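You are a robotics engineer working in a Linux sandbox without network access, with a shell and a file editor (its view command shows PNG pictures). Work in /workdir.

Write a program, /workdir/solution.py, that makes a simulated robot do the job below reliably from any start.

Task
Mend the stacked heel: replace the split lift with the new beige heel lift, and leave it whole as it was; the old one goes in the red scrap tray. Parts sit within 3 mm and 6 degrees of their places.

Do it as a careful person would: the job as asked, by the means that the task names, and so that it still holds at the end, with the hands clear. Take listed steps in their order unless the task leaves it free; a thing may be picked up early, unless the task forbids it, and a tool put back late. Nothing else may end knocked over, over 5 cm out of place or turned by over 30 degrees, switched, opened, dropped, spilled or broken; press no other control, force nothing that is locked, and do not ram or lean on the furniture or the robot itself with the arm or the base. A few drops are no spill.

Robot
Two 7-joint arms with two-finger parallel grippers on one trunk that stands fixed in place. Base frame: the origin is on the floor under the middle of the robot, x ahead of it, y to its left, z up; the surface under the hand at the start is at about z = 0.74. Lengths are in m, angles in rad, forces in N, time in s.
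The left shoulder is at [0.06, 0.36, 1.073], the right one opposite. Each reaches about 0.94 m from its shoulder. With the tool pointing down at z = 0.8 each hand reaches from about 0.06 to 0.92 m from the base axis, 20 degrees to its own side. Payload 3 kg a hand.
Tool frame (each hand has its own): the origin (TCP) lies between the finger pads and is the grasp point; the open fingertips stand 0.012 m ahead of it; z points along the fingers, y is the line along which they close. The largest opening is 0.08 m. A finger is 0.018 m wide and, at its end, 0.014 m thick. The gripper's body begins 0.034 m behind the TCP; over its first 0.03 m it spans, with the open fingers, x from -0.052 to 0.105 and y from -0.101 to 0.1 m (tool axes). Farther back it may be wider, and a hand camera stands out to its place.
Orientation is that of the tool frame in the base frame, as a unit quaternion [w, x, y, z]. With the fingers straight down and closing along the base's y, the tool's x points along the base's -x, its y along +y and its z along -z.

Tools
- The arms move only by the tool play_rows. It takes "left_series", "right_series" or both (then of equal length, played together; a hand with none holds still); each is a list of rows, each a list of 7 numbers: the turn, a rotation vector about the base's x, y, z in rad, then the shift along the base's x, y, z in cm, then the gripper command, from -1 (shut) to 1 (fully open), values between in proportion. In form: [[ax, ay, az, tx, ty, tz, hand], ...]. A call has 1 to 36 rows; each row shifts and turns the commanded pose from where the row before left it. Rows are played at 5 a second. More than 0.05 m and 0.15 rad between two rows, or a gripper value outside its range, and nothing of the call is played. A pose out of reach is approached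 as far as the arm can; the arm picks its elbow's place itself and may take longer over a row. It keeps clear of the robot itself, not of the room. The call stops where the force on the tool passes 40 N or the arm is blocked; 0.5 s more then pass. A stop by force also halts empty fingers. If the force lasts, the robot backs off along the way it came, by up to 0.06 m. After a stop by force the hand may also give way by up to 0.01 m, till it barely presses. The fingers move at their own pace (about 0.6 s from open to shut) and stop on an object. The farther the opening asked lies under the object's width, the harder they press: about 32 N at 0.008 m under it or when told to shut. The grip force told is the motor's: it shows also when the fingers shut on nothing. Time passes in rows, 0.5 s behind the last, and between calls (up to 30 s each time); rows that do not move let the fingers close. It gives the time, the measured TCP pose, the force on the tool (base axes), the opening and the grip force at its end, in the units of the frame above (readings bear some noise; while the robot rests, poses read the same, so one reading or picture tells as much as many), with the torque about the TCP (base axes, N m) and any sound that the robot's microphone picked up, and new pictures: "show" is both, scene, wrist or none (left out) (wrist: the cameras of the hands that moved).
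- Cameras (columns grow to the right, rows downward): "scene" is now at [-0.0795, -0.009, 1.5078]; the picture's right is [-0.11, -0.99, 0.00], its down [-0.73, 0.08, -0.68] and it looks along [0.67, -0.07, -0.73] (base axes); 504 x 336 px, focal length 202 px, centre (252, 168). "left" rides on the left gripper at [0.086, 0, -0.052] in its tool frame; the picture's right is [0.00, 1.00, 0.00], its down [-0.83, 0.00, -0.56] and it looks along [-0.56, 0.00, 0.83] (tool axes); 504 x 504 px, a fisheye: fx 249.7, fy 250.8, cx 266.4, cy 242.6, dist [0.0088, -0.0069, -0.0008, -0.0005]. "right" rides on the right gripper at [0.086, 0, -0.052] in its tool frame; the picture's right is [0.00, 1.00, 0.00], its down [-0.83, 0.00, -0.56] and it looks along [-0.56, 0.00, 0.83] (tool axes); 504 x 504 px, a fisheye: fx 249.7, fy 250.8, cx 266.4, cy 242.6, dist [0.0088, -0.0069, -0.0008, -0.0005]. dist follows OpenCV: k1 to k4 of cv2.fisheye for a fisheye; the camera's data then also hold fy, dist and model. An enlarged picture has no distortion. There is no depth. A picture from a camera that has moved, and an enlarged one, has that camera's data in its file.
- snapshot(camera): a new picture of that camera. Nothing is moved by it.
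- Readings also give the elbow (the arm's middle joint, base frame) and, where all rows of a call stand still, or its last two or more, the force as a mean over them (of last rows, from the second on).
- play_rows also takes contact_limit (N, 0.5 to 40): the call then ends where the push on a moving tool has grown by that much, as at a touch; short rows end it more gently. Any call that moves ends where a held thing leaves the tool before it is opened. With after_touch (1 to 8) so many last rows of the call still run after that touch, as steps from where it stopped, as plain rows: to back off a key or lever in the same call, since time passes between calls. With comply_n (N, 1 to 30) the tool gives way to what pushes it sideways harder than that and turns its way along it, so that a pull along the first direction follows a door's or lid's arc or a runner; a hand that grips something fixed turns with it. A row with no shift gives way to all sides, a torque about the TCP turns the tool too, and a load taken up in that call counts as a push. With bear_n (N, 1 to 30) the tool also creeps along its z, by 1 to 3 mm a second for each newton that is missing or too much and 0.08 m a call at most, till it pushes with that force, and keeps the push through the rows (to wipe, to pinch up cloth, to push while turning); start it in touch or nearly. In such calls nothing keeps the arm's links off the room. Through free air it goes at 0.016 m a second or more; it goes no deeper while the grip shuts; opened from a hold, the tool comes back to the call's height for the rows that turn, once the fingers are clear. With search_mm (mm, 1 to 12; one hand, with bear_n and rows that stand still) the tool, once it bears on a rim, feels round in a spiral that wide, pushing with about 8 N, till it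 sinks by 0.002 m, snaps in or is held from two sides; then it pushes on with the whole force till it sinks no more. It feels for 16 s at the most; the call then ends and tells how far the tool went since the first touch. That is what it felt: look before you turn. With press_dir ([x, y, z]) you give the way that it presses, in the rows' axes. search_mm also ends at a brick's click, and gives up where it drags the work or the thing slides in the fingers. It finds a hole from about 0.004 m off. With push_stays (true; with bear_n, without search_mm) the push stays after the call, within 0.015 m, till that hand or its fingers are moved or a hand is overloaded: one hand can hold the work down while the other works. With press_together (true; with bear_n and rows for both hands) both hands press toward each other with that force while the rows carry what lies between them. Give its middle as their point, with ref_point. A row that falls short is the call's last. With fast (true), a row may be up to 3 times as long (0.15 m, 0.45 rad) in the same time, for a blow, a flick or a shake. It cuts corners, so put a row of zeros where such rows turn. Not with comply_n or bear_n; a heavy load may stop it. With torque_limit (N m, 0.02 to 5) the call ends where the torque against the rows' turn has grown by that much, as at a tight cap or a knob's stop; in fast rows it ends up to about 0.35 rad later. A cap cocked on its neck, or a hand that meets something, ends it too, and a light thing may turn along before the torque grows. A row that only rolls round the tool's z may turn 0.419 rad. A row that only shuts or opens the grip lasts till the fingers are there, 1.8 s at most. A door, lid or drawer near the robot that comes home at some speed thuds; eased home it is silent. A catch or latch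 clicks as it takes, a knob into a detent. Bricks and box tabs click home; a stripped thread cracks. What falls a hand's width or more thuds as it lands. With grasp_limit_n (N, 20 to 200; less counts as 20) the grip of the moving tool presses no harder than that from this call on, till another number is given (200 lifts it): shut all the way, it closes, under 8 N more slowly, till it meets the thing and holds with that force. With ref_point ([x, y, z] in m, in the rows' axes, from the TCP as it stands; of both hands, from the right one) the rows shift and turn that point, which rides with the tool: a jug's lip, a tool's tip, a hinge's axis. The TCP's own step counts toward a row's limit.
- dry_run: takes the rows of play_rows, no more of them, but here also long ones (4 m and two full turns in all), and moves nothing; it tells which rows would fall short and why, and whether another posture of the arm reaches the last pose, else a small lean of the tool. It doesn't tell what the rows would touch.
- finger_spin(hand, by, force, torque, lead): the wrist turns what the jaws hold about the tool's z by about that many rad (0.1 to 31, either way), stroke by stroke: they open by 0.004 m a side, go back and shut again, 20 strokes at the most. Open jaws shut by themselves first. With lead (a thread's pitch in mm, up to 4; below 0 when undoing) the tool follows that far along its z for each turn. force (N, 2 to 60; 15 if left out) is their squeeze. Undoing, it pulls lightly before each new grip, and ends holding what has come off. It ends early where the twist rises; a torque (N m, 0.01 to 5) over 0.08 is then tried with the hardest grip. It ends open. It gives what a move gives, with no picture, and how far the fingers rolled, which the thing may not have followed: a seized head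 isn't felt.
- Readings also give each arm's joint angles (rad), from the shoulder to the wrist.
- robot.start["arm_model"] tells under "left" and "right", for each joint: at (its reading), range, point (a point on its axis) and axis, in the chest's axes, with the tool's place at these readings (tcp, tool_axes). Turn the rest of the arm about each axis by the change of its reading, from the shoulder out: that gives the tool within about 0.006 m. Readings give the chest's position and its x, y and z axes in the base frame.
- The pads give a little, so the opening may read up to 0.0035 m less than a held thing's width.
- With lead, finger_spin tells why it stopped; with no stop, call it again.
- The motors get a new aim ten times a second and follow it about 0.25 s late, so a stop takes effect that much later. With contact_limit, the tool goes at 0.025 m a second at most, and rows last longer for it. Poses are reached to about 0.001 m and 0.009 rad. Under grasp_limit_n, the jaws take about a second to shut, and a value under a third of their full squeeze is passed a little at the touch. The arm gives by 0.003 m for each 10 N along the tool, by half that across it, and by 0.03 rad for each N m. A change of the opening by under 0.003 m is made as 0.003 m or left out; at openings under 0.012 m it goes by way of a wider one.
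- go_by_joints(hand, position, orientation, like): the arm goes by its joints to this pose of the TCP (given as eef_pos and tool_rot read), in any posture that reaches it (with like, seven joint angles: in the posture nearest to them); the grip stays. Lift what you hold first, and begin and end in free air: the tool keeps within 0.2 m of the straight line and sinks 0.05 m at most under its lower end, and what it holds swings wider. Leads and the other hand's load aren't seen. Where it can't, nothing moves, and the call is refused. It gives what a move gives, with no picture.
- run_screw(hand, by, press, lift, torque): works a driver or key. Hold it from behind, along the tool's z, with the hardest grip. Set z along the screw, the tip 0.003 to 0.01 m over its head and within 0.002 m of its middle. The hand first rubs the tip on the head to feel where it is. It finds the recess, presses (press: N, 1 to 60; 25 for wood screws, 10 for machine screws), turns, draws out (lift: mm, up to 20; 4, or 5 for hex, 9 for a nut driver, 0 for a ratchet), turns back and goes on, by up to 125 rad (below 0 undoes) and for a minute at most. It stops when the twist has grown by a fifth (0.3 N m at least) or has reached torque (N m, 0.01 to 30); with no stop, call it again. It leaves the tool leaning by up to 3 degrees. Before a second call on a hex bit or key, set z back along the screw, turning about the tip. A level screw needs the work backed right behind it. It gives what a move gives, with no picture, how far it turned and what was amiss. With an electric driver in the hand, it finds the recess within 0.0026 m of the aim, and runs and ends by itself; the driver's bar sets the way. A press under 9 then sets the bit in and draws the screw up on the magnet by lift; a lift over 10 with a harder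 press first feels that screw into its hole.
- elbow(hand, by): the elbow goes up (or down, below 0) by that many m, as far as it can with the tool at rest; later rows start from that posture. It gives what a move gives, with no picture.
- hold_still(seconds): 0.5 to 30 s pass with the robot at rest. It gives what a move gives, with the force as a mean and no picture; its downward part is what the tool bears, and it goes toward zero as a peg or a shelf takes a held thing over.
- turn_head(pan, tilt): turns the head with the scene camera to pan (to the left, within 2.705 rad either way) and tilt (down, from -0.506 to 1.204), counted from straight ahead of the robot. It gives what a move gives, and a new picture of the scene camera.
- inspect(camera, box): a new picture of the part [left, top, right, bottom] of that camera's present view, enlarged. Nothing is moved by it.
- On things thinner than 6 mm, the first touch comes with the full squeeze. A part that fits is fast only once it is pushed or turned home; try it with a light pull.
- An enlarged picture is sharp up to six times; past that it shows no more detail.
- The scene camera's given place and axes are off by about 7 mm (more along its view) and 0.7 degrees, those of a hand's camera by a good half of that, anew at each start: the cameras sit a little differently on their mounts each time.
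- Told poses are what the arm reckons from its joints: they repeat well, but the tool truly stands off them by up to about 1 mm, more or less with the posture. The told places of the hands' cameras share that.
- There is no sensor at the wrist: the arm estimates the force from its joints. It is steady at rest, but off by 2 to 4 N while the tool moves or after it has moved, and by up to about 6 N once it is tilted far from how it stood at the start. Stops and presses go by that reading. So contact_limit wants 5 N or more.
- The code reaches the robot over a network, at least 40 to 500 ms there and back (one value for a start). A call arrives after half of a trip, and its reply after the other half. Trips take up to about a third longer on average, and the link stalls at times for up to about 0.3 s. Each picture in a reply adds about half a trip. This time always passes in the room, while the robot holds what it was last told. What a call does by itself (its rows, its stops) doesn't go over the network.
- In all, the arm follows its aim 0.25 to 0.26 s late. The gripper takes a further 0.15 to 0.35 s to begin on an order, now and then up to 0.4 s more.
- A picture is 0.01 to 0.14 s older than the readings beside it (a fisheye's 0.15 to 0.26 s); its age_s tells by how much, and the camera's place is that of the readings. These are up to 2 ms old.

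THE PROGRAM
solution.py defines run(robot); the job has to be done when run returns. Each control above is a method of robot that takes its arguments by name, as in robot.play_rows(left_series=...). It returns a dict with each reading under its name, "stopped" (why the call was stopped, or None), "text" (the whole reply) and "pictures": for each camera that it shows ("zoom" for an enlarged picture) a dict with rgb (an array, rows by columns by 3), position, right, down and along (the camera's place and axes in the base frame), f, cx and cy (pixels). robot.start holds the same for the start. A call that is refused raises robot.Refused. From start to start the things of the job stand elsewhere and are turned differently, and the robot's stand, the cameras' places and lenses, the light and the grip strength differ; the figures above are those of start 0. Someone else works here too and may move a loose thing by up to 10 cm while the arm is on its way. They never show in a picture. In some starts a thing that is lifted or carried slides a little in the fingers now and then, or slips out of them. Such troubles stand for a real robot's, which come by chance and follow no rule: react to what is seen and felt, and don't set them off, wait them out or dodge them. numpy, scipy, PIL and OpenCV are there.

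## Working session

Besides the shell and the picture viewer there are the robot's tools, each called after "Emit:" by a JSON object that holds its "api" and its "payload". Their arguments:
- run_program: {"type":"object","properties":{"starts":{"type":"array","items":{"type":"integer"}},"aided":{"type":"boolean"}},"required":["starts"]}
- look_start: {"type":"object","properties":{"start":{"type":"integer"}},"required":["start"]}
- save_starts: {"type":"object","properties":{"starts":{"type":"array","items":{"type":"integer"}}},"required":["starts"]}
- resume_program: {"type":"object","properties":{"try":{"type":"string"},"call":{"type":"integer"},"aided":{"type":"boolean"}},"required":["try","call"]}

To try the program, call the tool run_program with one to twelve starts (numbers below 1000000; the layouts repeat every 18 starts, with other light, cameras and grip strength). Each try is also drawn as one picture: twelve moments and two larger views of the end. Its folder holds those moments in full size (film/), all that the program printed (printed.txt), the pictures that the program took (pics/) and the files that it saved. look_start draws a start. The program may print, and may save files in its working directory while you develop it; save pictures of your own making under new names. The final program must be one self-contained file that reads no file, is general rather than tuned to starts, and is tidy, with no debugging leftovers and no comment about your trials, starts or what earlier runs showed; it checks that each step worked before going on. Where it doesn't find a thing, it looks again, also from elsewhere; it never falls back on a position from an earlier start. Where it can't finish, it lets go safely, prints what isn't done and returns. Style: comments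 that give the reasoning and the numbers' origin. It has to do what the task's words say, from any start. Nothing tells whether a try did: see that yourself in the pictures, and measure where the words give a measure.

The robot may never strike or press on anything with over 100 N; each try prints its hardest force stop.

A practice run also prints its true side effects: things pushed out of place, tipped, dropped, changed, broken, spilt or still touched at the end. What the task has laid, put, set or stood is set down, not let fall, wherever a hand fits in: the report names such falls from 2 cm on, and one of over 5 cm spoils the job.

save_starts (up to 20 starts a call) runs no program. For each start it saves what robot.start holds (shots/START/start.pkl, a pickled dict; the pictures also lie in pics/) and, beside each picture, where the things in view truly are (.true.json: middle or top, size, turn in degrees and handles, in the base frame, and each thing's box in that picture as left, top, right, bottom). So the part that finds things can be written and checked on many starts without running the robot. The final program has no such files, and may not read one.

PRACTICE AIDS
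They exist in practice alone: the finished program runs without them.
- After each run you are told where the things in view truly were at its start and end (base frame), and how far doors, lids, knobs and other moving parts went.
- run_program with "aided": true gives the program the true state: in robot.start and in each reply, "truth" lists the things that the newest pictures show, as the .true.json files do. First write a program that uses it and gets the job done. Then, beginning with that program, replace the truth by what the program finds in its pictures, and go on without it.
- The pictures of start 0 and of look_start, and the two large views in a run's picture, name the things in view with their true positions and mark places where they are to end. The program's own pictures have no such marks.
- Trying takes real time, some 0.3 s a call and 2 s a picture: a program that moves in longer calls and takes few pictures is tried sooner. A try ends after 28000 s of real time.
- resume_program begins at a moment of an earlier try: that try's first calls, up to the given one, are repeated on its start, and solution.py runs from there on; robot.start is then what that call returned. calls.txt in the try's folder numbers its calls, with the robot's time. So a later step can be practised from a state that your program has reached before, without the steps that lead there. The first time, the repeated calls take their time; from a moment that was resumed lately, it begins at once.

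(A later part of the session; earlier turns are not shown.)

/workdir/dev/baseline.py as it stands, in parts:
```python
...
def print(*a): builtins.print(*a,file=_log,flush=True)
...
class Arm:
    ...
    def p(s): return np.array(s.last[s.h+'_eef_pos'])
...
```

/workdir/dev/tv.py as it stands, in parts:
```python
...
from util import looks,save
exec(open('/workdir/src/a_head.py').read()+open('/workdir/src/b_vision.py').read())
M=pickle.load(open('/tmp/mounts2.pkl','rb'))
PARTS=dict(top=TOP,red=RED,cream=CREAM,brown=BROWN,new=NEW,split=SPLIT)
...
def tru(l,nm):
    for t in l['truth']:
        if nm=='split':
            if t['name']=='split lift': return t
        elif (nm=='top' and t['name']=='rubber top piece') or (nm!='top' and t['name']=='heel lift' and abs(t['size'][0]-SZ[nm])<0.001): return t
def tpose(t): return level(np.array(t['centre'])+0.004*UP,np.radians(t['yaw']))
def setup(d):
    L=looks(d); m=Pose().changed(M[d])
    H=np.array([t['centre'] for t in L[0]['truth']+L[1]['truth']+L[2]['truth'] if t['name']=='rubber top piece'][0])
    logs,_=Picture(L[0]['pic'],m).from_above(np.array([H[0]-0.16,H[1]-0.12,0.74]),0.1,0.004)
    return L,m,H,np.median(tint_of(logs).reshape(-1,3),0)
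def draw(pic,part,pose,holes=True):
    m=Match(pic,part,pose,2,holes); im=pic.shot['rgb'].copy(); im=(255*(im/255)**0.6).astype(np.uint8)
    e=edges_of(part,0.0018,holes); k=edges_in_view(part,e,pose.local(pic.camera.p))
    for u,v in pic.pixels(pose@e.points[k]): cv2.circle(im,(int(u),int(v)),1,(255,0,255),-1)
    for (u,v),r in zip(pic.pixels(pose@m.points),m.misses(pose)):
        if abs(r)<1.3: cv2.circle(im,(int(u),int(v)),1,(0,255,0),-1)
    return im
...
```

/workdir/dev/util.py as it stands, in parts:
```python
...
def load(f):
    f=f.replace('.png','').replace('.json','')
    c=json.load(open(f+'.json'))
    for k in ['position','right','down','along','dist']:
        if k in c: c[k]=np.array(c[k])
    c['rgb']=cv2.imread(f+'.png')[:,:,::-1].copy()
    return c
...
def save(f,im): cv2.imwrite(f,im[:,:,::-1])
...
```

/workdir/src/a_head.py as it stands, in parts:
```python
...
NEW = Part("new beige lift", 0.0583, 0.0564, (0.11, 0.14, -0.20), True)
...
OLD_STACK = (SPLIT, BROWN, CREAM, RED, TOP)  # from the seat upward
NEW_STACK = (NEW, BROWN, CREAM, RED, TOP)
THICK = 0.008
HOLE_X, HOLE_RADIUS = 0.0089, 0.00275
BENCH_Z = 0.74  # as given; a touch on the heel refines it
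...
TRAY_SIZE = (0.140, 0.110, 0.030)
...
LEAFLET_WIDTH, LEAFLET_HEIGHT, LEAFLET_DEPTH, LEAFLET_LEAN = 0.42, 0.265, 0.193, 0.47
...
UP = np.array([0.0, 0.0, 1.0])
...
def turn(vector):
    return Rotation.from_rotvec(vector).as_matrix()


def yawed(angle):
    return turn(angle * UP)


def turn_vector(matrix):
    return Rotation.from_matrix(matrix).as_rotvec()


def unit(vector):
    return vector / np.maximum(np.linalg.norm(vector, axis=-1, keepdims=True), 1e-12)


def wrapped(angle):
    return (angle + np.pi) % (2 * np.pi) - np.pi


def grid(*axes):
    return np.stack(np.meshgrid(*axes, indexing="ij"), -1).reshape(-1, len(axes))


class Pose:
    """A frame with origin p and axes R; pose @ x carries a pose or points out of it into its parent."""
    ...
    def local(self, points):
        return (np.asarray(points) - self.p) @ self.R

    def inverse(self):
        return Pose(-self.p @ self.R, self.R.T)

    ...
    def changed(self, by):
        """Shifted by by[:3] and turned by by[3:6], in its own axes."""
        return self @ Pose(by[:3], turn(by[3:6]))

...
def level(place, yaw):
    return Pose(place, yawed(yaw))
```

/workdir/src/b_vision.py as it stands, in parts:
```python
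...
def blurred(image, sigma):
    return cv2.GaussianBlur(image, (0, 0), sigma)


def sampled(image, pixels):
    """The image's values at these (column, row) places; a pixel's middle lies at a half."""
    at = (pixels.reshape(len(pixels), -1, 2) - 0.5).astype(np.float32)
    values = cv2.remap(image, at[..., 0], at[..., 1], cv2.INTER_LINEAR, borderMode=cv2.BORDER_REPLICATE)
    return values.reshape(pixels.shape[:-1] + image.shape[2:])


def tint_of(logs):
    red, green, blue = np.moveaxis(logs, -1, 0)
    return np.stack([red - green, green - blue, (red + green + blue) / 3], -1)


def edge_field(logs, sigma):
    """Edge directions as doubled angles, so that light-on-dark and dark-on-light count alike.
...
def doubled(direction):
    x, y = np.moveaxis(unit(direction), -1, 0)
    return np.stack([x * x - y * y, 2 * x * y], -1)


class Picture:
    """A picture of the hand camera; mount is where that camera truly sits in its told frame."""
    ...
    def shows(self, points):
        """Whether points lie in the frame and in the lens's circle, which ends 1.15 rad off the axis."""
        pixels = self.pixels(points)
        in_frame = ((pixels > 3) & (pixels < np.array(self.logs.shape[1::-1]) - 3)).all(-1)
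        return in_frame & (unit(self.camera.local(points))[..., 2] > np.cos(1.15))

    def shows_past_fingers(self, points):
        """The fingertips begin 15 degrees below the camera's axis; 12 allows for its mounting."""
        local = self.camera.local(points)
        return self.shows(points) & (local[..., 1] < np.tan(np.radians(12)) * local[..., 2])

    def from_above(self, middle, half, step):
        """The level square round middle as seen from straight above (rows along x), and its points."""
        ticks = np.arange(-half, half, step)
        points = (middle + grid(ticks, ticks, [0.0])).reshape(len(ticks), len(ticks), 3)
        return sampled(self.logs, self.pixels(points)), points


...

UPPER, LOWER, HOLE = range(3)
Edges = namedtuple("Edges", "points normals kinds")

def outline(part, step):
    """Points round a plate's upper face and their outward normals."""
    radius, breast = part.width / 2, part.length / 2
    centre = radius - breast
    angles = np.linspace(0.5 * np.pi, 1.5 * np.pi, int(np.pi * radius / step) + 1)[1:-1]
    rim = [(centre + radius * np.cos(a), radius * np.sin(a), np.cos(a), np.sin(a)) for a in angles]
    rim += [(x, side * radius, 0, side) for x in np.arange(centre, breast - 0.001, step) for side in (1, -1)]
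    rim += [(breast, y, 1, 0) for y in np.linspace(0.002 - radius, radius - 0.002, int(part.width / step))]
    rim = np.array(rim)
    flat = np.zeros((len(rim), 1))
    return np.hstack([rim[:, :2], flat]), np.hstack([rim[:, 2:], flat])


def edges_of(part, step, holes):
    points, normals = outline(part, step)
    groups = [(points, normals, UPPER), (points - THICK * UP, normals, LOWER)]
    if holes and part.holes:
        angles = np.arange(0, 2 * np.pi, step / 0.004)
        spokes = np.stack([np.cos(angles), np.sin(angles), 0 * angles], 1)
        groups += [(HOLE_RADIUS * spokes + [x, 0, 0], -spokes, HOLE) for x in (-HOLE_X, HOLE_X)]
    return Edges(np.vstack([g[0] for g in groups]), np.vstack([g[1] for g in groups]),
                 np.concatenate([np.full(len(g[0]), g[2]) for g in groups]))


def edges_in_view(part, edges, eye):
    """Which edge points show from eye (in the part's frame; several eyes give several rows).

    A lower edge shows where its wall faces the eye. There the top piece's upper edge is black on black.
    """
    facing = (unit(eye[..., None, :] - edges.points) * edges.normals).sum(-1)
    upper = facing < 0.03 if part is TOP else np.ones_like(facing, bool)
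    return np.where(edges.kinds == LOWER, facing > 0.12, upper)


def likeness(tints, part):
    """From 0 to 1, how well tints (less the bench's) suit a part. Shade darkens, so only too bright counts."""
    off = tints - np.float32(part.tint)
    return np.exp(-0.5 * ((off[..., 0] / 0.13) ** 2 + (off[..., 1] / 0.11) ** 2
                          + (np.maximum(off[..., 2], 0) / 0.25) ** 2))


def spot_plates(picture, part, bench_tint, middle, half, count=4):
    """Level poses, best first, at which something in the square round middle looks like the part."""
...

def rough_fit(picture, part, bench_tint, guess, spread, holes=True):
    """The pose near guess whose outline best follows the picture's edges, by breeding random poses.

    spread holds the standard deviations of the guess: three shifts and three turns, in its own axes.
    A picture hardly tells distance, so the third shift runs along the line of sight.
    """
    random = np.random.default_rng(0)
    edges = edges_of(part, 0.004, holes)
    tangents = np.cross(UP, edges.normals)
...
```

View /tmp/m.png

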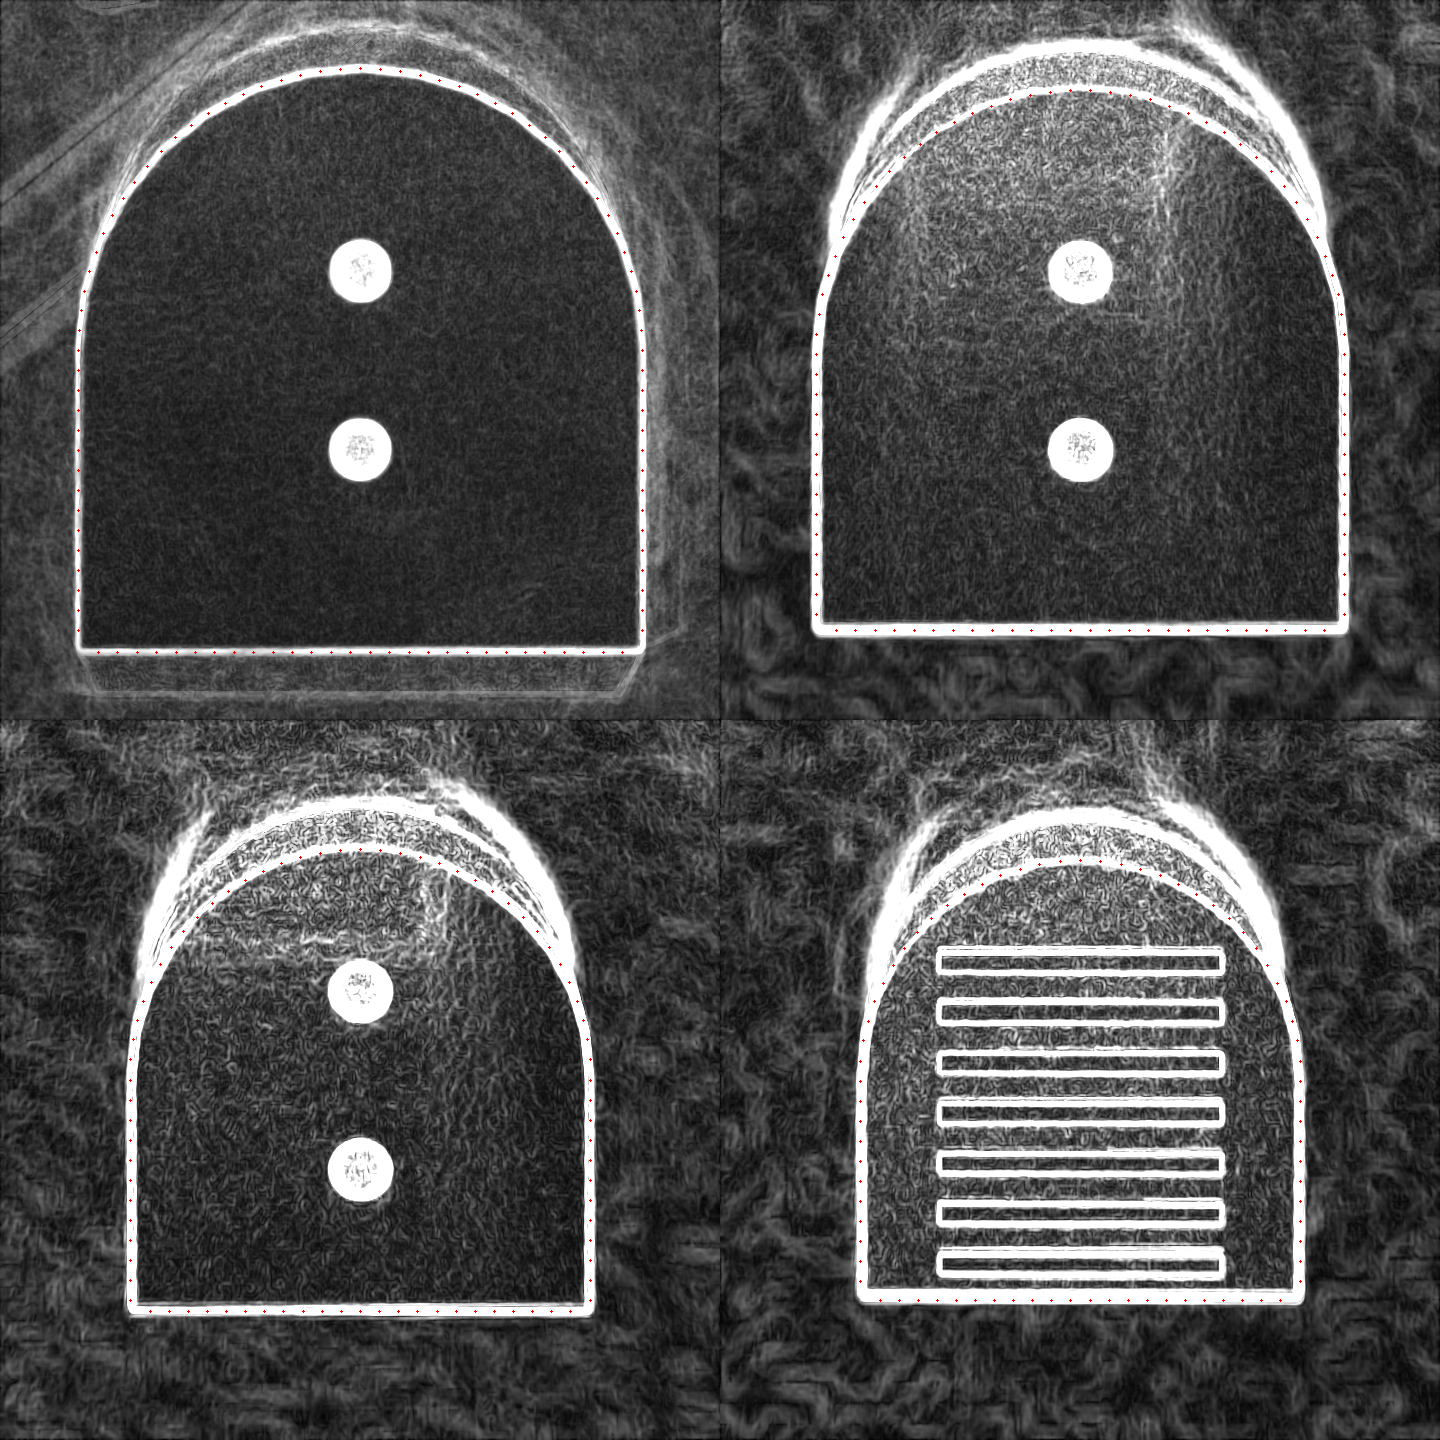

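```bash
cd /workdir && python3 - <<'EOF'
s=open('src/b_vision.py').read()
a=s.index('UPPER, LOWER, HOLE = range(3)'); b=s.index('def likeness')
s=s[:a]+'''def outline(part, step):
    """Points round a plate's upper face and their outward normals."""
    radius, breast = part.width / 2, part.length / 2
    centre = radius - breast
    angles = np.linspace(0.5 * np.pi, 1.5 * np.pi, int(np.pi * radius / step) + 1)[1:-1]
    rim = [(centre + radius * np.cos(a), radius * np.sin(a), np.cos(a), np.sin(a)) for a in angles]
    rim += [(x, side * radius, 0, side) for x in np.arange(centre, breast - 0.001, step) for side in (1, -1)]
    rim += [(breast, y, 1, 0) for y in np.linspace(0.002 - radius, radius - 0.002, int(part.width / step))]
    rim = np.array(rim)
    flat = np.zeros((len(rim), 1))
    return np.hstack([rim[:, :2], flat]), np.hstack([rim[:, 2:], flat])


class Edges:
    """Points on the edges of one plate or a stack of plates, in the frame of the uppermost.

    Fitting all of a stack's edges at once keeps one layer from being taken for the next.
    """

    def __init__(self, plates, step):
        points, normals = [], []
        for depth, part in enumerate(plates[::-1]):
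            rim, outward = outline(part, step if depth == 0 else 2 * step)
            points += [rim - depth * THICK * UP, rim - (depth + 1) * THICK * UP]
            normals += [outward, outward]
        upper, rims = len(points[0]), sum(map(len, points))
        if plates[-1].holes:
            angles = np.arange(0, 2 * np.pi, step / 0.004)
            spokes = np.stack([np.cos(angles), np.sin(angles), 0 * angles], 1)
            points += [HOLE_RADIUS * spokes + [x, 0, 0] for x in (-HOLE_X, HOLE_X)]
            normals += [-spokes, -spokes]
        self.points, self.normals = np.vstack(points), np.vstack(normals)
        self.tangents = np.cross(UP, self.normals)
        index = np.arange(len(self.points))
        self.on_hole, self.on_uppermost = index >= rims, index < 2 * upper
        self.on_face = (index < upper) | self.on_hole

    def in_view(self, eye):
        """Which points show from eye, or from each of several: the upper face's, and walls that face it."""
        return self.on_face | ((unit(eye[..., None, :] - self.points) * self.normals).sum(-1) > 0.12)


'''+s[b:]
a=s.index('def rough_fit'); 
s=s[:a]+'''def rough_fit(picture, plates, bench_tint, guess, spread):
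    """The pose near guess whose edges best follow the picture's, found by breeding random poses.

    spread holds the standard deviations of the guess: three shifts and three turns, in its own axes.
    A picture hardly tells distance, so the third shift runs along the line of sight.
    """
    random = np.random.default_rng(0)
    edges = Edges(plates, 0.004)
    inner = (edges.points - 0.002 * edges.normals)[edges.on_uppermost]
    eye = guess.local(picture.camera.p)
    slide = np.array([[1, 0, 0], [0, 1, 0], eye / eye[2]])
    per_mm = 0.001 * picture.shot["f"] / picture.camera.local(guess.p)[2]
    like = likeness(tint_of(blurred(picture.logs, 0.4 * per_mm)) - bench_tint, plates[-1]).astype(np.float32)

    def merit(changes, field):
        axes, shifts = turn(changes[:, 3:]), changes[:, :3] @ slide

        def pixels(points):
            return picture.pixels(guess @ (points @ axes.transpose(0, 2, 1) + shifts[:, None]))

        at = pixels(edges.points)
        along = doubled(pixels(edges.points + 1e-3 * edges.tangents) - at)
        seen = edges.in_view(np.einsum("nij,ni->nj", axes, eye - shifts))
        fit = (-(sampled(field, at) * along).sum(-1) * seen).sum(1) / seen.sum(1)
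        return fit * (0.3 + sampled(like, pixels(inner)).mean(1)) - 0.003 * ((changes / spread) ** 2).sum(1)

    changes = random.normal(size=(2500, 6)) * spread
    for blur_mm, jitter in ((1.2, 0.25), (0.6, 0.12), (0.3, 0.05)):
        field = edge_field(picture.logs, max(1.0, blur_mm * per_mm))
        for _ in range(3):
            best = changes[np.argsort(-merit(changes, field))[:60]]
            young = np.repeat(best, 10, 0)
            changes = np.vstack([best, young + random.normal(size=young.shape) * spread * jitter])
    return guess.changed([*(best[0, :3] @ slide), *best[0, 3:]])


class Match:
    """Model edges, each paired with the sharpest edge of a picture within about reach_px."""

    def __init__(self, picture, plates, pose, reach_px):
        edges = Edges(plates, 0.0018)
        keep = edges.in_view(pose.local(picture.camera.p))
        self.picture, self.expected = picture, keep.sum()
        points = edges.points[keep]
        at = picture.pixels(pose @ points)
        along = unit(picture.pixels(pose @ (points + 1e-4 * edges.tangents[keep])) - at)
        across = along[:, ::-1] * [1, -1]
        steps = np.arange(-reach_px - 1.5, reach_px + 1.6, 0.5)
        patch = (at[:, None, None] + steps[:, None, None] * across[:, None, None]
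                 + np.arange(-3, 4, 1.5)[:, None] * along[:, None, None])
        # The slope is taken in counts, where blur is even-sided, and scaled by the brightness round it.
        profile = sampled(blurred(np.exp(picture.logs), 1.0), patch).mean(2)
        slope = np.linalg.norm((profile[:, 2:] - profile[:, :-2]) / profile.mean(1, keepdims=True), axis=2)
        before, peak, after = slope[:, :-2], slope[:, 1:-1], slope[:, 2:]
        steps = steps[2:-2]
        merit = np.sqrt(peak) * np.exp(-0.5 * (steps / reach_px) ** 2) * (peak >= before) * (peak > after)
        pick = np.arange(len(at)), merit.argmax(1)
        bend = np.minimum(before[pick] - 2 * peak[pick] + after[pick], -1e-6)
        offset = steps[pick[1]] + 0.25 * (before[pick] - after[pick]) / bend
        found = (merit[pick] > 0) & (peak[pick] > 0.015) & picture.shows(pose @ points)
        self.points, self.across = points[found], across[found]
        self.outward = (edges.normals * ~edges.on_hole[:, None])[keep][found]
        self.targets = (at + offset[:, None] * across)[found]

    def misses(self, pose, swell, camera=None):
        """How far, in pixels, each edge lies from the model's, when the outline is swell wider."""
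        at = self.picture.pixels(pose @ (self.points + swell * self.outward), camera)
        return ((at - self.targets) * self.across).sum(1)

    def share(self, pose, swell, camera=None):
        return np.sum(np.abs(self.misses(pose, swell, camera)) < 1.0) / self.expected


# Neighbouring edge points share their errors, so each counts as if it were off by four pixels.
EDGE_WEIGHT = 0.25
# Blur and shadow move a whole outline in or out by about this much.
SWELL = 0.0002


def soft(misses):
    """Residuals whose squares follow the Cauchy loss, so that foreign edges lose their pull."""
    return EDGE_WEIGHT * np.sign(misses) * np.sqrt(0.5 * np.log1p(misses ** 2 / 0.5))


def fine_fit(pictures, plates, start, guess, spread):
    """The pose that best suits both the pictures' edges and the guess, and the share of edges it meets."""
    first = guess.inverse() @ start
    scale = np.array([*spread, SWELL])
    state = np.array([*first.p, *turn_vector(first.R), 0.0]) / scale
    for reach_px in (5, 3.5, 2.5, 2):
        matches = [Match(picture, plates, guess.changed(state * scale), reach_px) for picture in pictures]

        def residuals(x):
            pose = guess.changed(x * scale)
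            return np.concatenate([x, *(soft(match.misses(pose, x[6] * SWELL)) for match in matches)])

        state = least_squares(residuals, state, max_nfev=20).x
    pose = guess.changed(state * scale)
    return pose, min(match.share(pose, state[6] * SWELL) for match in matches)


def fit_plates(picture, plates, bench_tint, guess, spread):
    start = rough_fit(picture, plates, bench_tint, guess, np.array(spread))
    return fine_fit([picture], plates, start, guess, spread)


def calibrated(views, top, height_spread):
    """The camera's mount and the top piece's pose that explain all views of the heel, and their share.

    views pairs each picture with the pose that the stack seems to have in it. When the hand turns, an
    error of the mount turns with it and the heel doesn't, which tells the two apart. Only the heel's
    height has to be known, to height_spread.
    """
    scale = np.array([0.006] * 3 + [0.007] * 3 + [0.02, 0.02, height_spread, 0.003, 0.003, 0.2, SWELL])
    matches = [Match(picture, OLD_STACK, pose, 2.5) for picture, pose in views]

    def arguments(x, match):
        values = x * scale
        return top.changed(values[6:]), values[12], match.picture.told.changed(values)

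    state = least_squares(lambda x: np.concatenate(
        [x, *(EDGE_WEIGHT * match.misses(*arguments(x, match)) for match in matches)]), np.zeros(13)).x
    state = least_squares(lambda x: np.concatenate(
        [x, *(soft(match.misses(*arguments(x, match))) for match in matches)]), state).x
    found = top.changed((state * scale)[6:])
    shares = [match.share(*arguments(state, match)) for match in matches]
    return Pose().changed(state * scale), level(found.p, found.yaw), shares


def face_tint(picture, part, pose):
    face = pose @ (0.3 * part.width * grid(np.linspace(-1, 1, 9), np.linspace(-1, 1, 9), [0.0]))
    return np.median(tint_of(sampled(picture.logs, picture.pixels(face))), 0)

'''
open('src/b_vision.py','w').write(s)
s=open('dev/tv.py').read()
a=s.index('def draw')
s=s[:a]+'''def draw(pic,plates,pose):
    m=Match(pic,plates,pose,2); im=pic.shot['rgb'].copy(); im=(255*(im/255)**0.6).astype(np.uint8)
    e=Edges(plates,0.0018); k=e.in_view(pose.local(pic.camera.p))
    for u,v in pic.pixels(pose@e.points[k]): cv2.circle(im,(int(u),int(v)),1,(255,0,255),-1)
    for (u,v),r in zip(pic.pixels(pose@m.points),m.misses(pose,0)):
        if abs(r)<1.3: cv2.circle(im,(int(u),int(v)),1,(0,255,0),-1)
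    return im
if __name__=='__main__':
    rng=np.random.default_rng(1); MM={}
    for d in M:
        L,m,H,bt=setup(d); out=[]; views=[]; T=level([*H[:2],0.88],0); qs=[]
        for l in L:
            if l['tag'] in('near','far'):
                pic=Picture(l['pic'],Pose()); P,q=fit_plates(pic,OLD_STACK,bt,T,[.007,.007,.007,.008,.008,.1]); views.append((pic,P)); qs.append(q)
        m2,top,sh=calibrated(views,T,0.0003); MM[d]=m2
        print(d,np.round(qs,2),np.round(sh,2),'mount',np.round(m2.p*1e3,1),np.round(np.degrees(turn_vector(m2.R)),2),'old',np.round(m.p*1e3,1),'top',np.round((top.p-T.p)*1e3,1),round(np.degrees(top.yaw),2))
        for l in L:
            tg=l['tag'].split()
            if len(tg)<2: continue
            nm=tg[1]; plates=(PARTS[nm],)
            if tg[0] in('pre','after'):
                sp=[.001,.001,.0002,.004,.004,.02]; st=OLD_STACK if tg[0]=='pre' else NEW_STACK; plates=st[:st.index(PARTS[nm])+1]
            elif tg[0] in('low','high'): sp=[.003,.003,.0003,.005,.005,.12]
            elif tg[0]=='held': sp=[.003,.001,.0005,.01,.05,.04]
            t=tru(l,nm)
            if t is None: continue
            T=tpose(t); pic=Picture(l['pic'],m2)
            if np.linalg.norm(T.p[:2]-np.array(l['P'])[:2])>0.02: continue
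            g=T.changed(rng.normal(size=6)*sp*np.array([0.7,0.7,0,0,0,0.7]))
            P,q=fit_plates(pic,plates,bt,g,sp)
            out.append('%s %.1f,%.1f %.1f° q%d'%(tg[0][0]+nm[:2],*((P.p-T.p)*1e3)[:2],np.degrees(wrapped(P.yaw-T.yaw)),q*100))
        print('    ','; '.join(out))
    pickle.dump({d:np.r_[m.p,turn_vector(m.R)] for d,m in MM.items()},open('/tmp/mounts3.pkl','wb'))
'''
open('dev/tv.py','w').write(s)
EOF
time python3 dev/tv.py
```

```text
runs/008_start1 [0.8  0.72 0.65 0.64] [0.71 0.61 0.54 0.61] mount [-3.6 -0.7  5.5] [-0.14  0.23  0.47] old [-6.1 -0.5  5.4] top [-1.2  1.4  0. ] 0.15
     pto -1.2,1.3 0.3° q61; pre -1.4,1.1 0.1° q65; pcr -1.2,0.8 -0.5° q70; pbr -2.0,1.0 0.7° q51; psp -1.6,1.1 -0.2° q68; hne -0.2,-0.8 -1.0° q84; lne -1.3,0.4 -0.7° q74; hne -1.0,1.3 -0.4° q74; ane -1.7,0.4 -0.8° q65; lbr -1.5,0.7 -0.4° q88; hbr -1.3,1.2 -0.0° q70; abr -1.5,-0.3 -0.5° q60; lcr -1.7,0.9 -0.8° q92; hcr -0.8,0.7 -0.6° q70; acr -1.6,0.3 -0.1° q66; lre -1.1,0.4 -0.3° q93; hre -1.8,0.1 0.1° q54; are -1.9,0.8 -0.8° q67; lto -1.1,0.2 -0.5° q92; hto -1.6,0.5 0.4° q55; ato -0.4,0.7 -0.6° q56
runs/009_start0 [0.66 0.77 0.67 0.65] [0.62 0.68 0.62 0.58] mount [ 0.3 -1.1  9.3] [ 0.02 -0.13 -0.2 ] old [-1.2 -0.2  9.3] top [ 0.3 -0.   0. ] 0.32
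     pto 0.4,-0.1 0.3° q63; pre 0.6,0.3 -0.2° q73; pcr 0.5,0.0 0.1° q72; pbr 0.3,0.3 -0.2° q72; psp 0.4,-0.4 0.5° q79; hne 0.8,-1.3 -0.2° q94; lne 0.7,0.2 0.8° q85
runs/009_start2 [0.71 0.71 0.69 0.58] [0.57 0.69 0.63 0.58] mount [-0.5  1.1  3.7] [-0.33 -0.09 -0.13] old [-0.6  1.6  4. ] top [-0.9  0.3  0. ] 0.21
     pto -1.2,0.1 0.5° q53; pre -1.3,0.6 0.7° q67; pcr -1.2,-0.1 -0.2° q69; pbr -1.1,0.5 0.5° q72; psp -1.1,0.3 0.2° q73
runs/009_start4 [0.72 0.83 0.67 0.66] [0.4  0.74 0.5  0.19] mount [-2.4  2.5  0.5] [0.61 0.17 0.39] old [-2.4  1.9  1.1] top [-0.8  0.6 -0. ] 0.18
     pto -0.8,0.5 0.3° q56; pre -0.3,0.6 -0.1° q68; pcr -0.7,0.2 -0.6° q69; pbr -0.9,-1.4 0.2° q51; psp -0.4,0.3 0.1° q69; hne -2.5,1.1 -0.7° q81; lne -1.5,0.3 -0.2° q77
runs/009_start7 [0.78 0.75 0.73 0.67] [0.76 0.76 0.7  0.13] mount [-4.  -1.  -9.7] [ 0.02 -0.26 -0.26] old [-4.3 -0.  -9.6] top [ 0.4 -1.2 -0. ] 0.68
     pto 0.2,-1.2 -0.2° q64; pre -1.1,-1.1 0.1° q66; pcr -0.7,-1.4 0.1° q49; pbr 0.4,-0.9 -0.2° q73; psp 0.1,-1.1 -0.1° q75; hne 0.5,-1.4 0.2° q86; lne -0.2,-0.7 0.2° q87; hne 1.2,-1.0 0.8° q78; hne 0.8,-1.2 1.2° q80; lne 0.6,-1.2 0.7° q79; hne 0.7,-1.3 0.2° q71; ane 0.7,-1.1 0.9° q68; lbr 0.3,-2.3 0.5° q89; hbr -0.2,-0.9 -0.2° q58; abr -0.0,-2.0 0.8° q69; lcr 1.0,-0.5 0.6° q92
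runs/009_start9 [0.6  0.76 0.72 0.64] [0.22 0.7  0.54 0.31] mount [-1.7  5.6  5. ] [-0.18  0.    0.04] old [-1.7  6.5  5.2] top [0.5 1.4 0. ] 0.07
     pto 0.5,1.4 0.3° q55; pre -0.3,1.2 -0.5° q57; pcr -0.6,1.0 0.1° q62; pbr -0.3,1.3 -0.2° q64; psp 0.1,1.1 0.9° q50; hne 1.5,1.2 -0.5° q90
runs/009_start11 [0.76 0.8  0.71 0.65] [0.65 0.76 0.61 0.26] mount [ 4.5 -4.3  1.1] [-0.24 -0.24 -0.4 ] old [ 3.4 -2.8  0.4] top [-0.9  1.2  0. ] -0.05
     pto -0.6,0.7 0.6° q56; pre -1.3,0.8 0.6° q61; pcr -1.5,0.3 -0.3° q60; pbr -0.6,0.9 -0.4° q73; psp -1.1,1.1 -0.1° q77; hne -0.2,2.9 -0.2° q96; lne -0.7,0.5 -0.0° q86
runs/009_start12 [0.75 0.71 0.68 0.62] [0.72 0.65 0.6  0.53] mount [ 2.3 -6.7  6.4] [-0.02  0.1  -0.02] old [ 2.2 -5.7  5.8] top [ 0.4 -1.1  0. ] 0.48
     pto -0.3,-0.5 0.5° q53; pre -0.7,-0.5 0.0° q43; pcr -0.8,-1.4 -0.4° q59; pbr -0.2,-1.1 -0.3° q44; psp -0.7,-0.8 0.3° q47; hne 1.6,-1.2 1.2° q62; lne 0.4,-2.1 0.5° q81; hne 0.3,-0.6 -0.6° q65; ane 0.1,-1.6 -0.4° q65; lbr -0.7,-1.2 0.1° q85; hbr -0.7,-0.2 -0.6° q48; abr 0.7,-1.5 -0.0° q62; lcr -0.1,-1.1 -0.1° q83
runs/009_start14 [0.77 0.74 0.74 0.66] [0.75 0.77 0.68 0.5 ] mount [ 0.6  2.1 -2.7] [ 0.07 -0.2  -0.24] old [ 1.   3.3 -2.4] top [-0.3 -0.3 -0. ] -0.12
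     pto -0.4,-0.2 -1.3° q54; pre -0.8,-0.1 -0.4° q77; pcr -0.8,-0.3 -0.0° q78; pbr -0.9,-1.0 -0.1° q73; psp -0.5,-0.3 0.0° q82; hne -0.2,0.6 0.4° q81; lne -0.6,-0.2 0.4° q90; hne -0.4,-0.3 0.2° q72; ane -0.3,-0.3 0.1° q81; lbr -0.8,-0.2 0.3° q93; hbr -0.3,-0.5 0.1° q70; abr -1.0,-1.0 0.0° q69; lcr -0.4,-0.6 -0.7° q89; hcr -1.0,-0.2 -1.1° q81; acr -1.2,-0.9 -0.3° q73; lre -0.1,-0.4 -0.2° q93; hre -1.4,-0.2 -0.8° q63; are -1.1,-0.7 -0.6° q69; lto -0.3,0.1 0.3° q97; hto -0.4,-0.0 -0.5° q69; ato 0.0,-0.3 0.1° q68
real	0m59.168s
user	1m0.397s
sys	0m1.356s
```

```bash
cd /workdir && python3 - <<'EOF'
s=open('src/b_vision.py').read()
a=s.index('def fine_fit')
s=s[:a]+'''def fit_plates(picture, plates, bench_tint, guess, spread):
    """The pose that best suits both the picture's edges and the guess, and the share of edges it meets."""
    first = guess.inverse() @ rough_fit(picture, plates, bench_tint, guess, np.array(spread))
    scale = np.array([*spread, SWELL])
    state = np.array([*first.p, *turn_vector(first.R), 0.0]) / scale
    for reach_px in (5, 3.5, 2.5, 2):
        match = Match(picture, plates, guess.changed(state * scale), reach_px)
        state = least_squares(lambda x: np.r_[x, soft(match.misses(guess.changed(x * scale), x[6] * SWELL))],
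                              state, max_nfev=20).x
    pose = guess.changed(state * scale)
    return pose, np.sum(np.abs(match.misses(pose, state[6] * SWELL)) < 1.0) / match.expected


def calibrated(views, top, height_spread):
    """The camera's mount and the top piece's pose that explain all views of the heel, and the worst
    view's mean miss in pixels.

    views pairs each picture with the pose that the stack seems to have in it. When the hand turns, an
    error of the mount turns with it and the heel doesn't, which tells the two apart. Only the heel's
    height has to be known, to height_spread. The mount's spreads are a little over the told errors.
    """
    scale = np.array([0.006] * 3 + [0.007] * 3 + [0.02, 0.02, height_spread, 0.003, 0.003, 0.2, SWELL])
    matches = [Match(picture, OLD_STACK, pose, 2.0) for picture, pose in views]
    sound = [np.abs(match.misses(pose, 0.0)) < 1.5 for match, (_, pose) in zip(matches, views)]

    def misses(values):
        return [match.misses(top.changed(values[6:]), values[12], match.picture.told.changed(values))[keep]
                for match, keep in zip(matches, sound)]

    values = scale * least_squares(lambda x: np.r_[x, EDGE_WEIGHT * np.concatenate(misses(x * scale))],
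                                   np.zeros(len(scale))).x
    found = top.changed(values[6:])
    return Pose().changed(values), level(found.p, found.yaw), max(np.abs(m).mean() for m in misses(values))


def face_tint(picture, part, pose):
    face = pose @ (0.3 * part.width * grid(np.linspace(-1, 1, 9), np.linspace(-1, 1, 9), [0.0]))
    return np.median(tint_of(sampled(picture.logs, picture.pixels(face))), 0)


# ---------------------------------------------------------------- the bench and what stands on it

def ramp(values, low, high):
    return np.clip((values - low) / (high - low), 0, 1).astype(np.float32)


def bench_tint_in(picture):
    """The bench is the yellower half of what lies under the hand. Its hue is read in its darker quarter,
    because bright pictures clip red and green."""
    logs, points = picture.from_above(np.array([*picture.camera.p[:2], BENCH_Z]), 0.24, 0.004)
    tints = tint_of(blurred(logs, 1.0))[picture.shows_past_fingers(points)]
    tints = tints[tints[:, 2] > np.percentile(tints[:, 2], 90) - 0.5]
    tints = tints[tints[:, 1] > np.median(tints[:, 1])]
    shade = tints[tints[:, 2] < np.percentile(tints[:, 2], 25)]
    return np.array([*np.median(shade[:, :2], 0), np.median(tints[:, 2])], np.float32)


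def surfaces(picture, bench_tint):
    """For each pixel, from 0 to 1, whether it is bench, dark steel, white paper or the tray's red."""
    tints = tint_of(blurred(picture.logs, 0.7))
    redder, brighter = tints[..., 0] - bench_tint[0], tints[..., 2] - bench_tint[2]
    yellow = ramp(tints[..., 1] / bench_tint[1], 0.4, 0.65)
    red = ramp(redder, 0.2, 0.35)
    return {"bench": yellow * ramp(brighter, -0.8, -0.5) * (1 - red),
            "steel": (1 - ramp(brighter, -0.5, -0.25)) * (1 - red),
            "paper": (1 - yellow) * ramp(brighter, -0.6, -0.35) * (1 - red),
            "red": red}


def rectangle(x_from, x_to, half_width):
    """Points round a rectangle on the bench, and their outward normals."""
    shares = np.linspace(0.1, 0.9, 9)
    rim = [(x_from + (x_to - x_from) * s, side * half_width, 0, 0, side, 0) for s in shares for side in (1, -1)]
    rim += [(x, (2 * s - 1) * half_width, 0, side, 0, 0) for s in shares for x, side in ((x_from, -1), (x_to, 1))]
    return np.hsplit(np.array(rim), 2)


def find_border(picture, inner, outer, border, height, start, reach, turn_reach):
    """The level pose near start at which the border parts inner from outer best, and how well (0 to 1).

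    A thing of some height hides its own foot on the sides that face away; its upper edge shows there.
    """
    points, normals = border
    pose = start
    for step, turn_step in ((0.01, 0.07), (0.002, 0.014)):
        ticks = np.arange(-reach, reach + step / 2, step)
        places = pose.p + grid(ticks, ticks, [0.0])
        yaws = pose.yaw + np.arange(-turn_reach, turn_reach + turn_step / 2, turn_step)
        merits = []
        for yaw in yaws:
            rim, outward = places[:, None] + points @ yawed(yaw).T, normals @ yawed(yaw).T
            rim += height * UP * (((picture.camera.p - rim) * outward).sum(-1, keepdims=True) < 0)
            margin = (0.003 + 0.6 * step) * outward
            met = sampled(inner, picture.pixels(rim - margin)) * sampled(outer, picture.pixels(rim + margin))
            merits.append((met * picture.shows(rim)).mean(1))
        merits = np.array(merits)
        best_yaw, best_place = np.unravel_index(merits.argmax(), merits.shape)
        # The margins leave a plateau of equally good poses; its middle is the answer.
        plateau = ((merits >= 0.95 * merits.max()) & (np.abs(yaws - yaws[best_yaw]) < 0.2)[:, None]
                   & (np.linalg.norm(places - places[best_place], axis=1) < 0.025))
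        which_yaw, which_place = np.nonzero(plateau)
        pose = level(places[which_place].mean(0), yaws[which_yaw].mean())
        reach, turn_reach = 0.014, 0.1
    return pose, merits.max()


def find_stand(picture, bench_tint):
    """The foot of the heel's axis, x toward the toe, from the stand's dark base plate; or None."""
    kinds = surfaces(picture, bench_tint)
    start = level([picture.camera.p[0] + 0.08, picture.camera.p[1] + 0.05, BENCH_Z], 0.0)
    pose, merit = find_border(picture, kinds["steel"], kinds["bench"], rectangle(-0.050, 0.068, 0.054), 0.012,
                              start, 0.25, 0.63)
    return pose if merit > 0.45 else None  # the shoe hides up to half of the plate's border


def find_leaflet(picture, bench_tint, stand):
    """The middle of the leaflet's foot, y toward its back, or None. It stands left of the shoe."""
    kinds = surfaces(picture, bench_tint)
    half = LEAFLET_WIDTH / 2
    border = [(x, 0, 0, 0, -1, 0) for x in np.linspace(0.01 - half, half - 0.01, 24)]
    border += [(side * half, s * np.sin(LEAFLET_LEAN), s * np.cos(LEAFLET_LEAN), side, 0, 0)
               for s in np.linspace(0.015, 0.1, 6) for side in (1, -1)]
    pose, merit = find_border(picture, kinds["paper"], kinds["bench"], np.hsplit(np.array(border), 2), 0.0,
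                              stand @ Pose([0, 0.22, 0]), 0.2, 0.56)
    return pose if merit > 0.25 else None


def find_tray(picture, bench_tint, near, reach):
    """The middle of the tray's foot, x along its length, or None; it is the largest red thing around."""
    red = surfaces(picture, bench_tint)["red"]
    step = 0.004
    _, points = picture.from_above(near + 0.5 * TRAY_SIZE[2] * UP, reach, step)
    mask = (sampled(red, picture.pixels(points)) > 0.5) & picture.shows(points)
    count, labels, stats, _ = cv2.connectedComponentsWithStats(mask.astype(np.uint8))
    areas = stats[1:, cv2.CC_STAT_AREA] * step ** 2
    if count < 2 or areas.max() < 0.35 * TRAY_SIZE[0] * TRAY_SIZE[1]:
        return None
    middle = points[labels == 1 + areas.argmax()].mean(0)
    border = rectangle(-TRAY_SIZE[0] / 2, TRAY_SIZE[0] / 2, TRAY_SIZE[1] / 2)
    pose, merit = find_border(picture, red, 1 - red, border, TRAY_SIZE[2],
                              level([*middle[:2], near[2]], 0.0), 0.05, 0.5 * np.pi)
    return pose if merit > 0.5 else None


def bare_places(picture, bench_tint, stand):
    """Places round the stand with nothing but bench within 6 cm, so also that far from its edges."""
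    step = 0.005
    _, points = picture.from_above(stand.p, 0.4, step)
    bench = sampled(surfaces(picture, bench_tint)["bench"], picture.pixels(points))
    bare = ((blurred(bench, 1.0) > 0.5) & picture.shows_past_fingers(points)).astype(np.uint8)
    room = step * cv2.distanceTransform(np.pad(bare, 1), cv2.DIST_L2, 5)[1:-1, 1:-1]
    return points[::3, ::3][room[::3, ::3] > 0.06]

'''
open('src/b_vision.py','w').write(s)
EOF
cat > dev/tv4.py <<'EOF'
from tv import *
M3=pickle.load(open('/tmp/mounts3.pkl','rb'))
ims=[]
for d in M:
    L,m,H,_=setup(d); m=Pose().changed(M3[d]); t0=time.time()
    p0=Picture(L[0]['pic'],Pose()); bt=bench_tint_in(p0); st=find_stand(p0,bt)
    p=Picture(L[0]['pic'],m); S=level([*H[:2],0.74],0)
    lf=find_leaflet(p,bt,S); tr=find_tray(p,bt,S.p,0.42)
    T=[t for l in L for t in l['truth'] if 'leaf' in t['name']][0]; TL=level([*T['centre'][:2],0.74],np.radians(T['yaw']))@Pose([0,-0.0965,0])
    e=lambda P,Q: None if P is None else (np.round(Q.local(P.p)[:2]*1e3).tolist(),round(float(np.degrees(P.yaw-Q.yaw)),1))
    TT=level(S.p+[0.22,-0.15,0],0)
    l=[l for l in L if l['tag']=='tray']; tr2=find_tray(Picture(l[0]['pic'],m),bt,TT.p,0.15) if l else None
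    c=spot_plates(p,NEW,bt,S.p+[-0.08,0,0.008],0.3); N=tpose(tru(L[0],'new'))
    print(d[-7:],np.round(bt,2),'stand',e(st,S),'leaf',e(lf,TL),'tray',e(tr,TT),e(tr2,TT),'new',[e(x,N) for x in c],'%.1fs'%(time.time()-t0))
    im=L[0]['pic']['rgb'].copy()
    for u,v in p.pixels(bare_places(p,bt,S)): cv2.circle(im,(int(u),int(v)),1,(0,0,255),-1)
    ims.append(im[20:440,120:])
save('/tmp/m.png',np.vstack([np.hstack(ims[k:k+3]) for k in (0,3,6)]))
EOF
python3 dev/tv4.py
```

```text
_start1 [0.19 0.39 5.08] stand ([-3.0, 2.0], -0.6) leaf ([-2.0, 0.0], -0.2) tray ([-2.0, -3.0], -0.1) ([-1.0, 6.0], -0.0) new [([-4.0, 0.0], 0.0), ([129.0, 15.0], -30.0), ([151.0, 5.0], -30.0), ([-139.0, 158.0], 150.0)] 1.4s
_start0 [0.22 0.38 5.12] stand ([69.0, 24.0], 22.1) leaf ([-1.0, 4.0], 0.7) tray ([4.0, 1.0], 0.7) ([0.0, 6.0], 1.0) new [([-1.0, -1.0], 0.0), ([-411.0, 3.0], -140.0), ([-1.0, -85.0], -20.0), ([-384.0, 24.0], 130.0)] 1.3s
_start2 [0.21 0.34 5.3 ] stand ([-2.0, -0.0], -1.5) leaf ([1.0, 5.0], 0.2) tray ([1.0, 1.0], 0.9) None new [([1.0, 2.0], -6.0), ([-84.0, -98.0], 164.0), ([350.0, -14.0], 64.0), ([332.0, -43.0], 334.0)] 1.2s
_start4 [0.17 0.33 5.34] stand ([-3.0, 2.0], 1.0) leaf ([-3.0, 6.0], -0.4) tray ([-9.0, 1.0], 0.1) ([-1.0, 6.0], 0.4) new [([-5.0, -1.0], 0.0), ([116.0, 164.0], 40.0), ([-118.0, -221.0], -70.0), ([-129.0, -188.0], 200.0)] 1.4s
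_start7 [0.14 0.31 5.24] stand ([1.0, 3.0], 0.1) leaf ([-6.0, 4.0], 0.0) tray ([-1.0, 3.0], 0.9) ([-1.0, 5.0], 0.9) new [([-1.0, 3.0], -1.0), ([-104.0, 335.0], -221.0), ([-200.0, -119.0], -131.0), ([-123.0, -87.0], -101.0)] 1.3s
_start9 [0.18 0.33 5.36] stand None leaf ([-0.0, 2.0], -0.6) tray ([-4.0, -0.0], 0.0) ([-0.0, 6.0], 0.9) new [([-2.0, 0.0], -4.0), ([201.0, 16.0], 26.0), ([168.0, 5.0], 296.0), ([-171.0, 293.0], 246.0)] 1.3s
start11 [0.21 0.33 5.41] stand ([6.0, -2.0], -0.5) leaf ([-0.0, 7.0], -0.2) tray ([2.0, 1.0], -0.4) ([-2.0, 8.0], 0.7) new [([-2.0, 0.0], 4.0), ([67.0, 142.0], 114.0), ([293.0, -231.0], 4.0), ([258.0, -222.0], 264.0)] 1.3s
start12 [0.2  0.36 4.93] stand ([74.0, 14.0], 20.9) leaf ([-1.0, -1.0], 0.2) tray ([1.0, -2.0], -0.1) ([-0.0, 6.0], 0.9) new [([-4.0, -4.0], -1.0), ([165.0, -71.0], -21.0), ([-260.0, -45.0], -121.0), ([-233.0, -23.0], 139.0)] 1.4s
start14 [0.2  0.36 5.28] stand ([-0.0, -1.0], 0.8) leaf ([-51.0, 8.0], 0.2) tray ([2.0, -1.0], -0.5) ([-1.0, 5.0], 0.7) new [([-2.0, 1.0], -1.0), ([162.0, -178.0], -21.0), ([136.0, -271.0], 39.0), ([-254.0, -24.0], -141.0)] 1.4s
```

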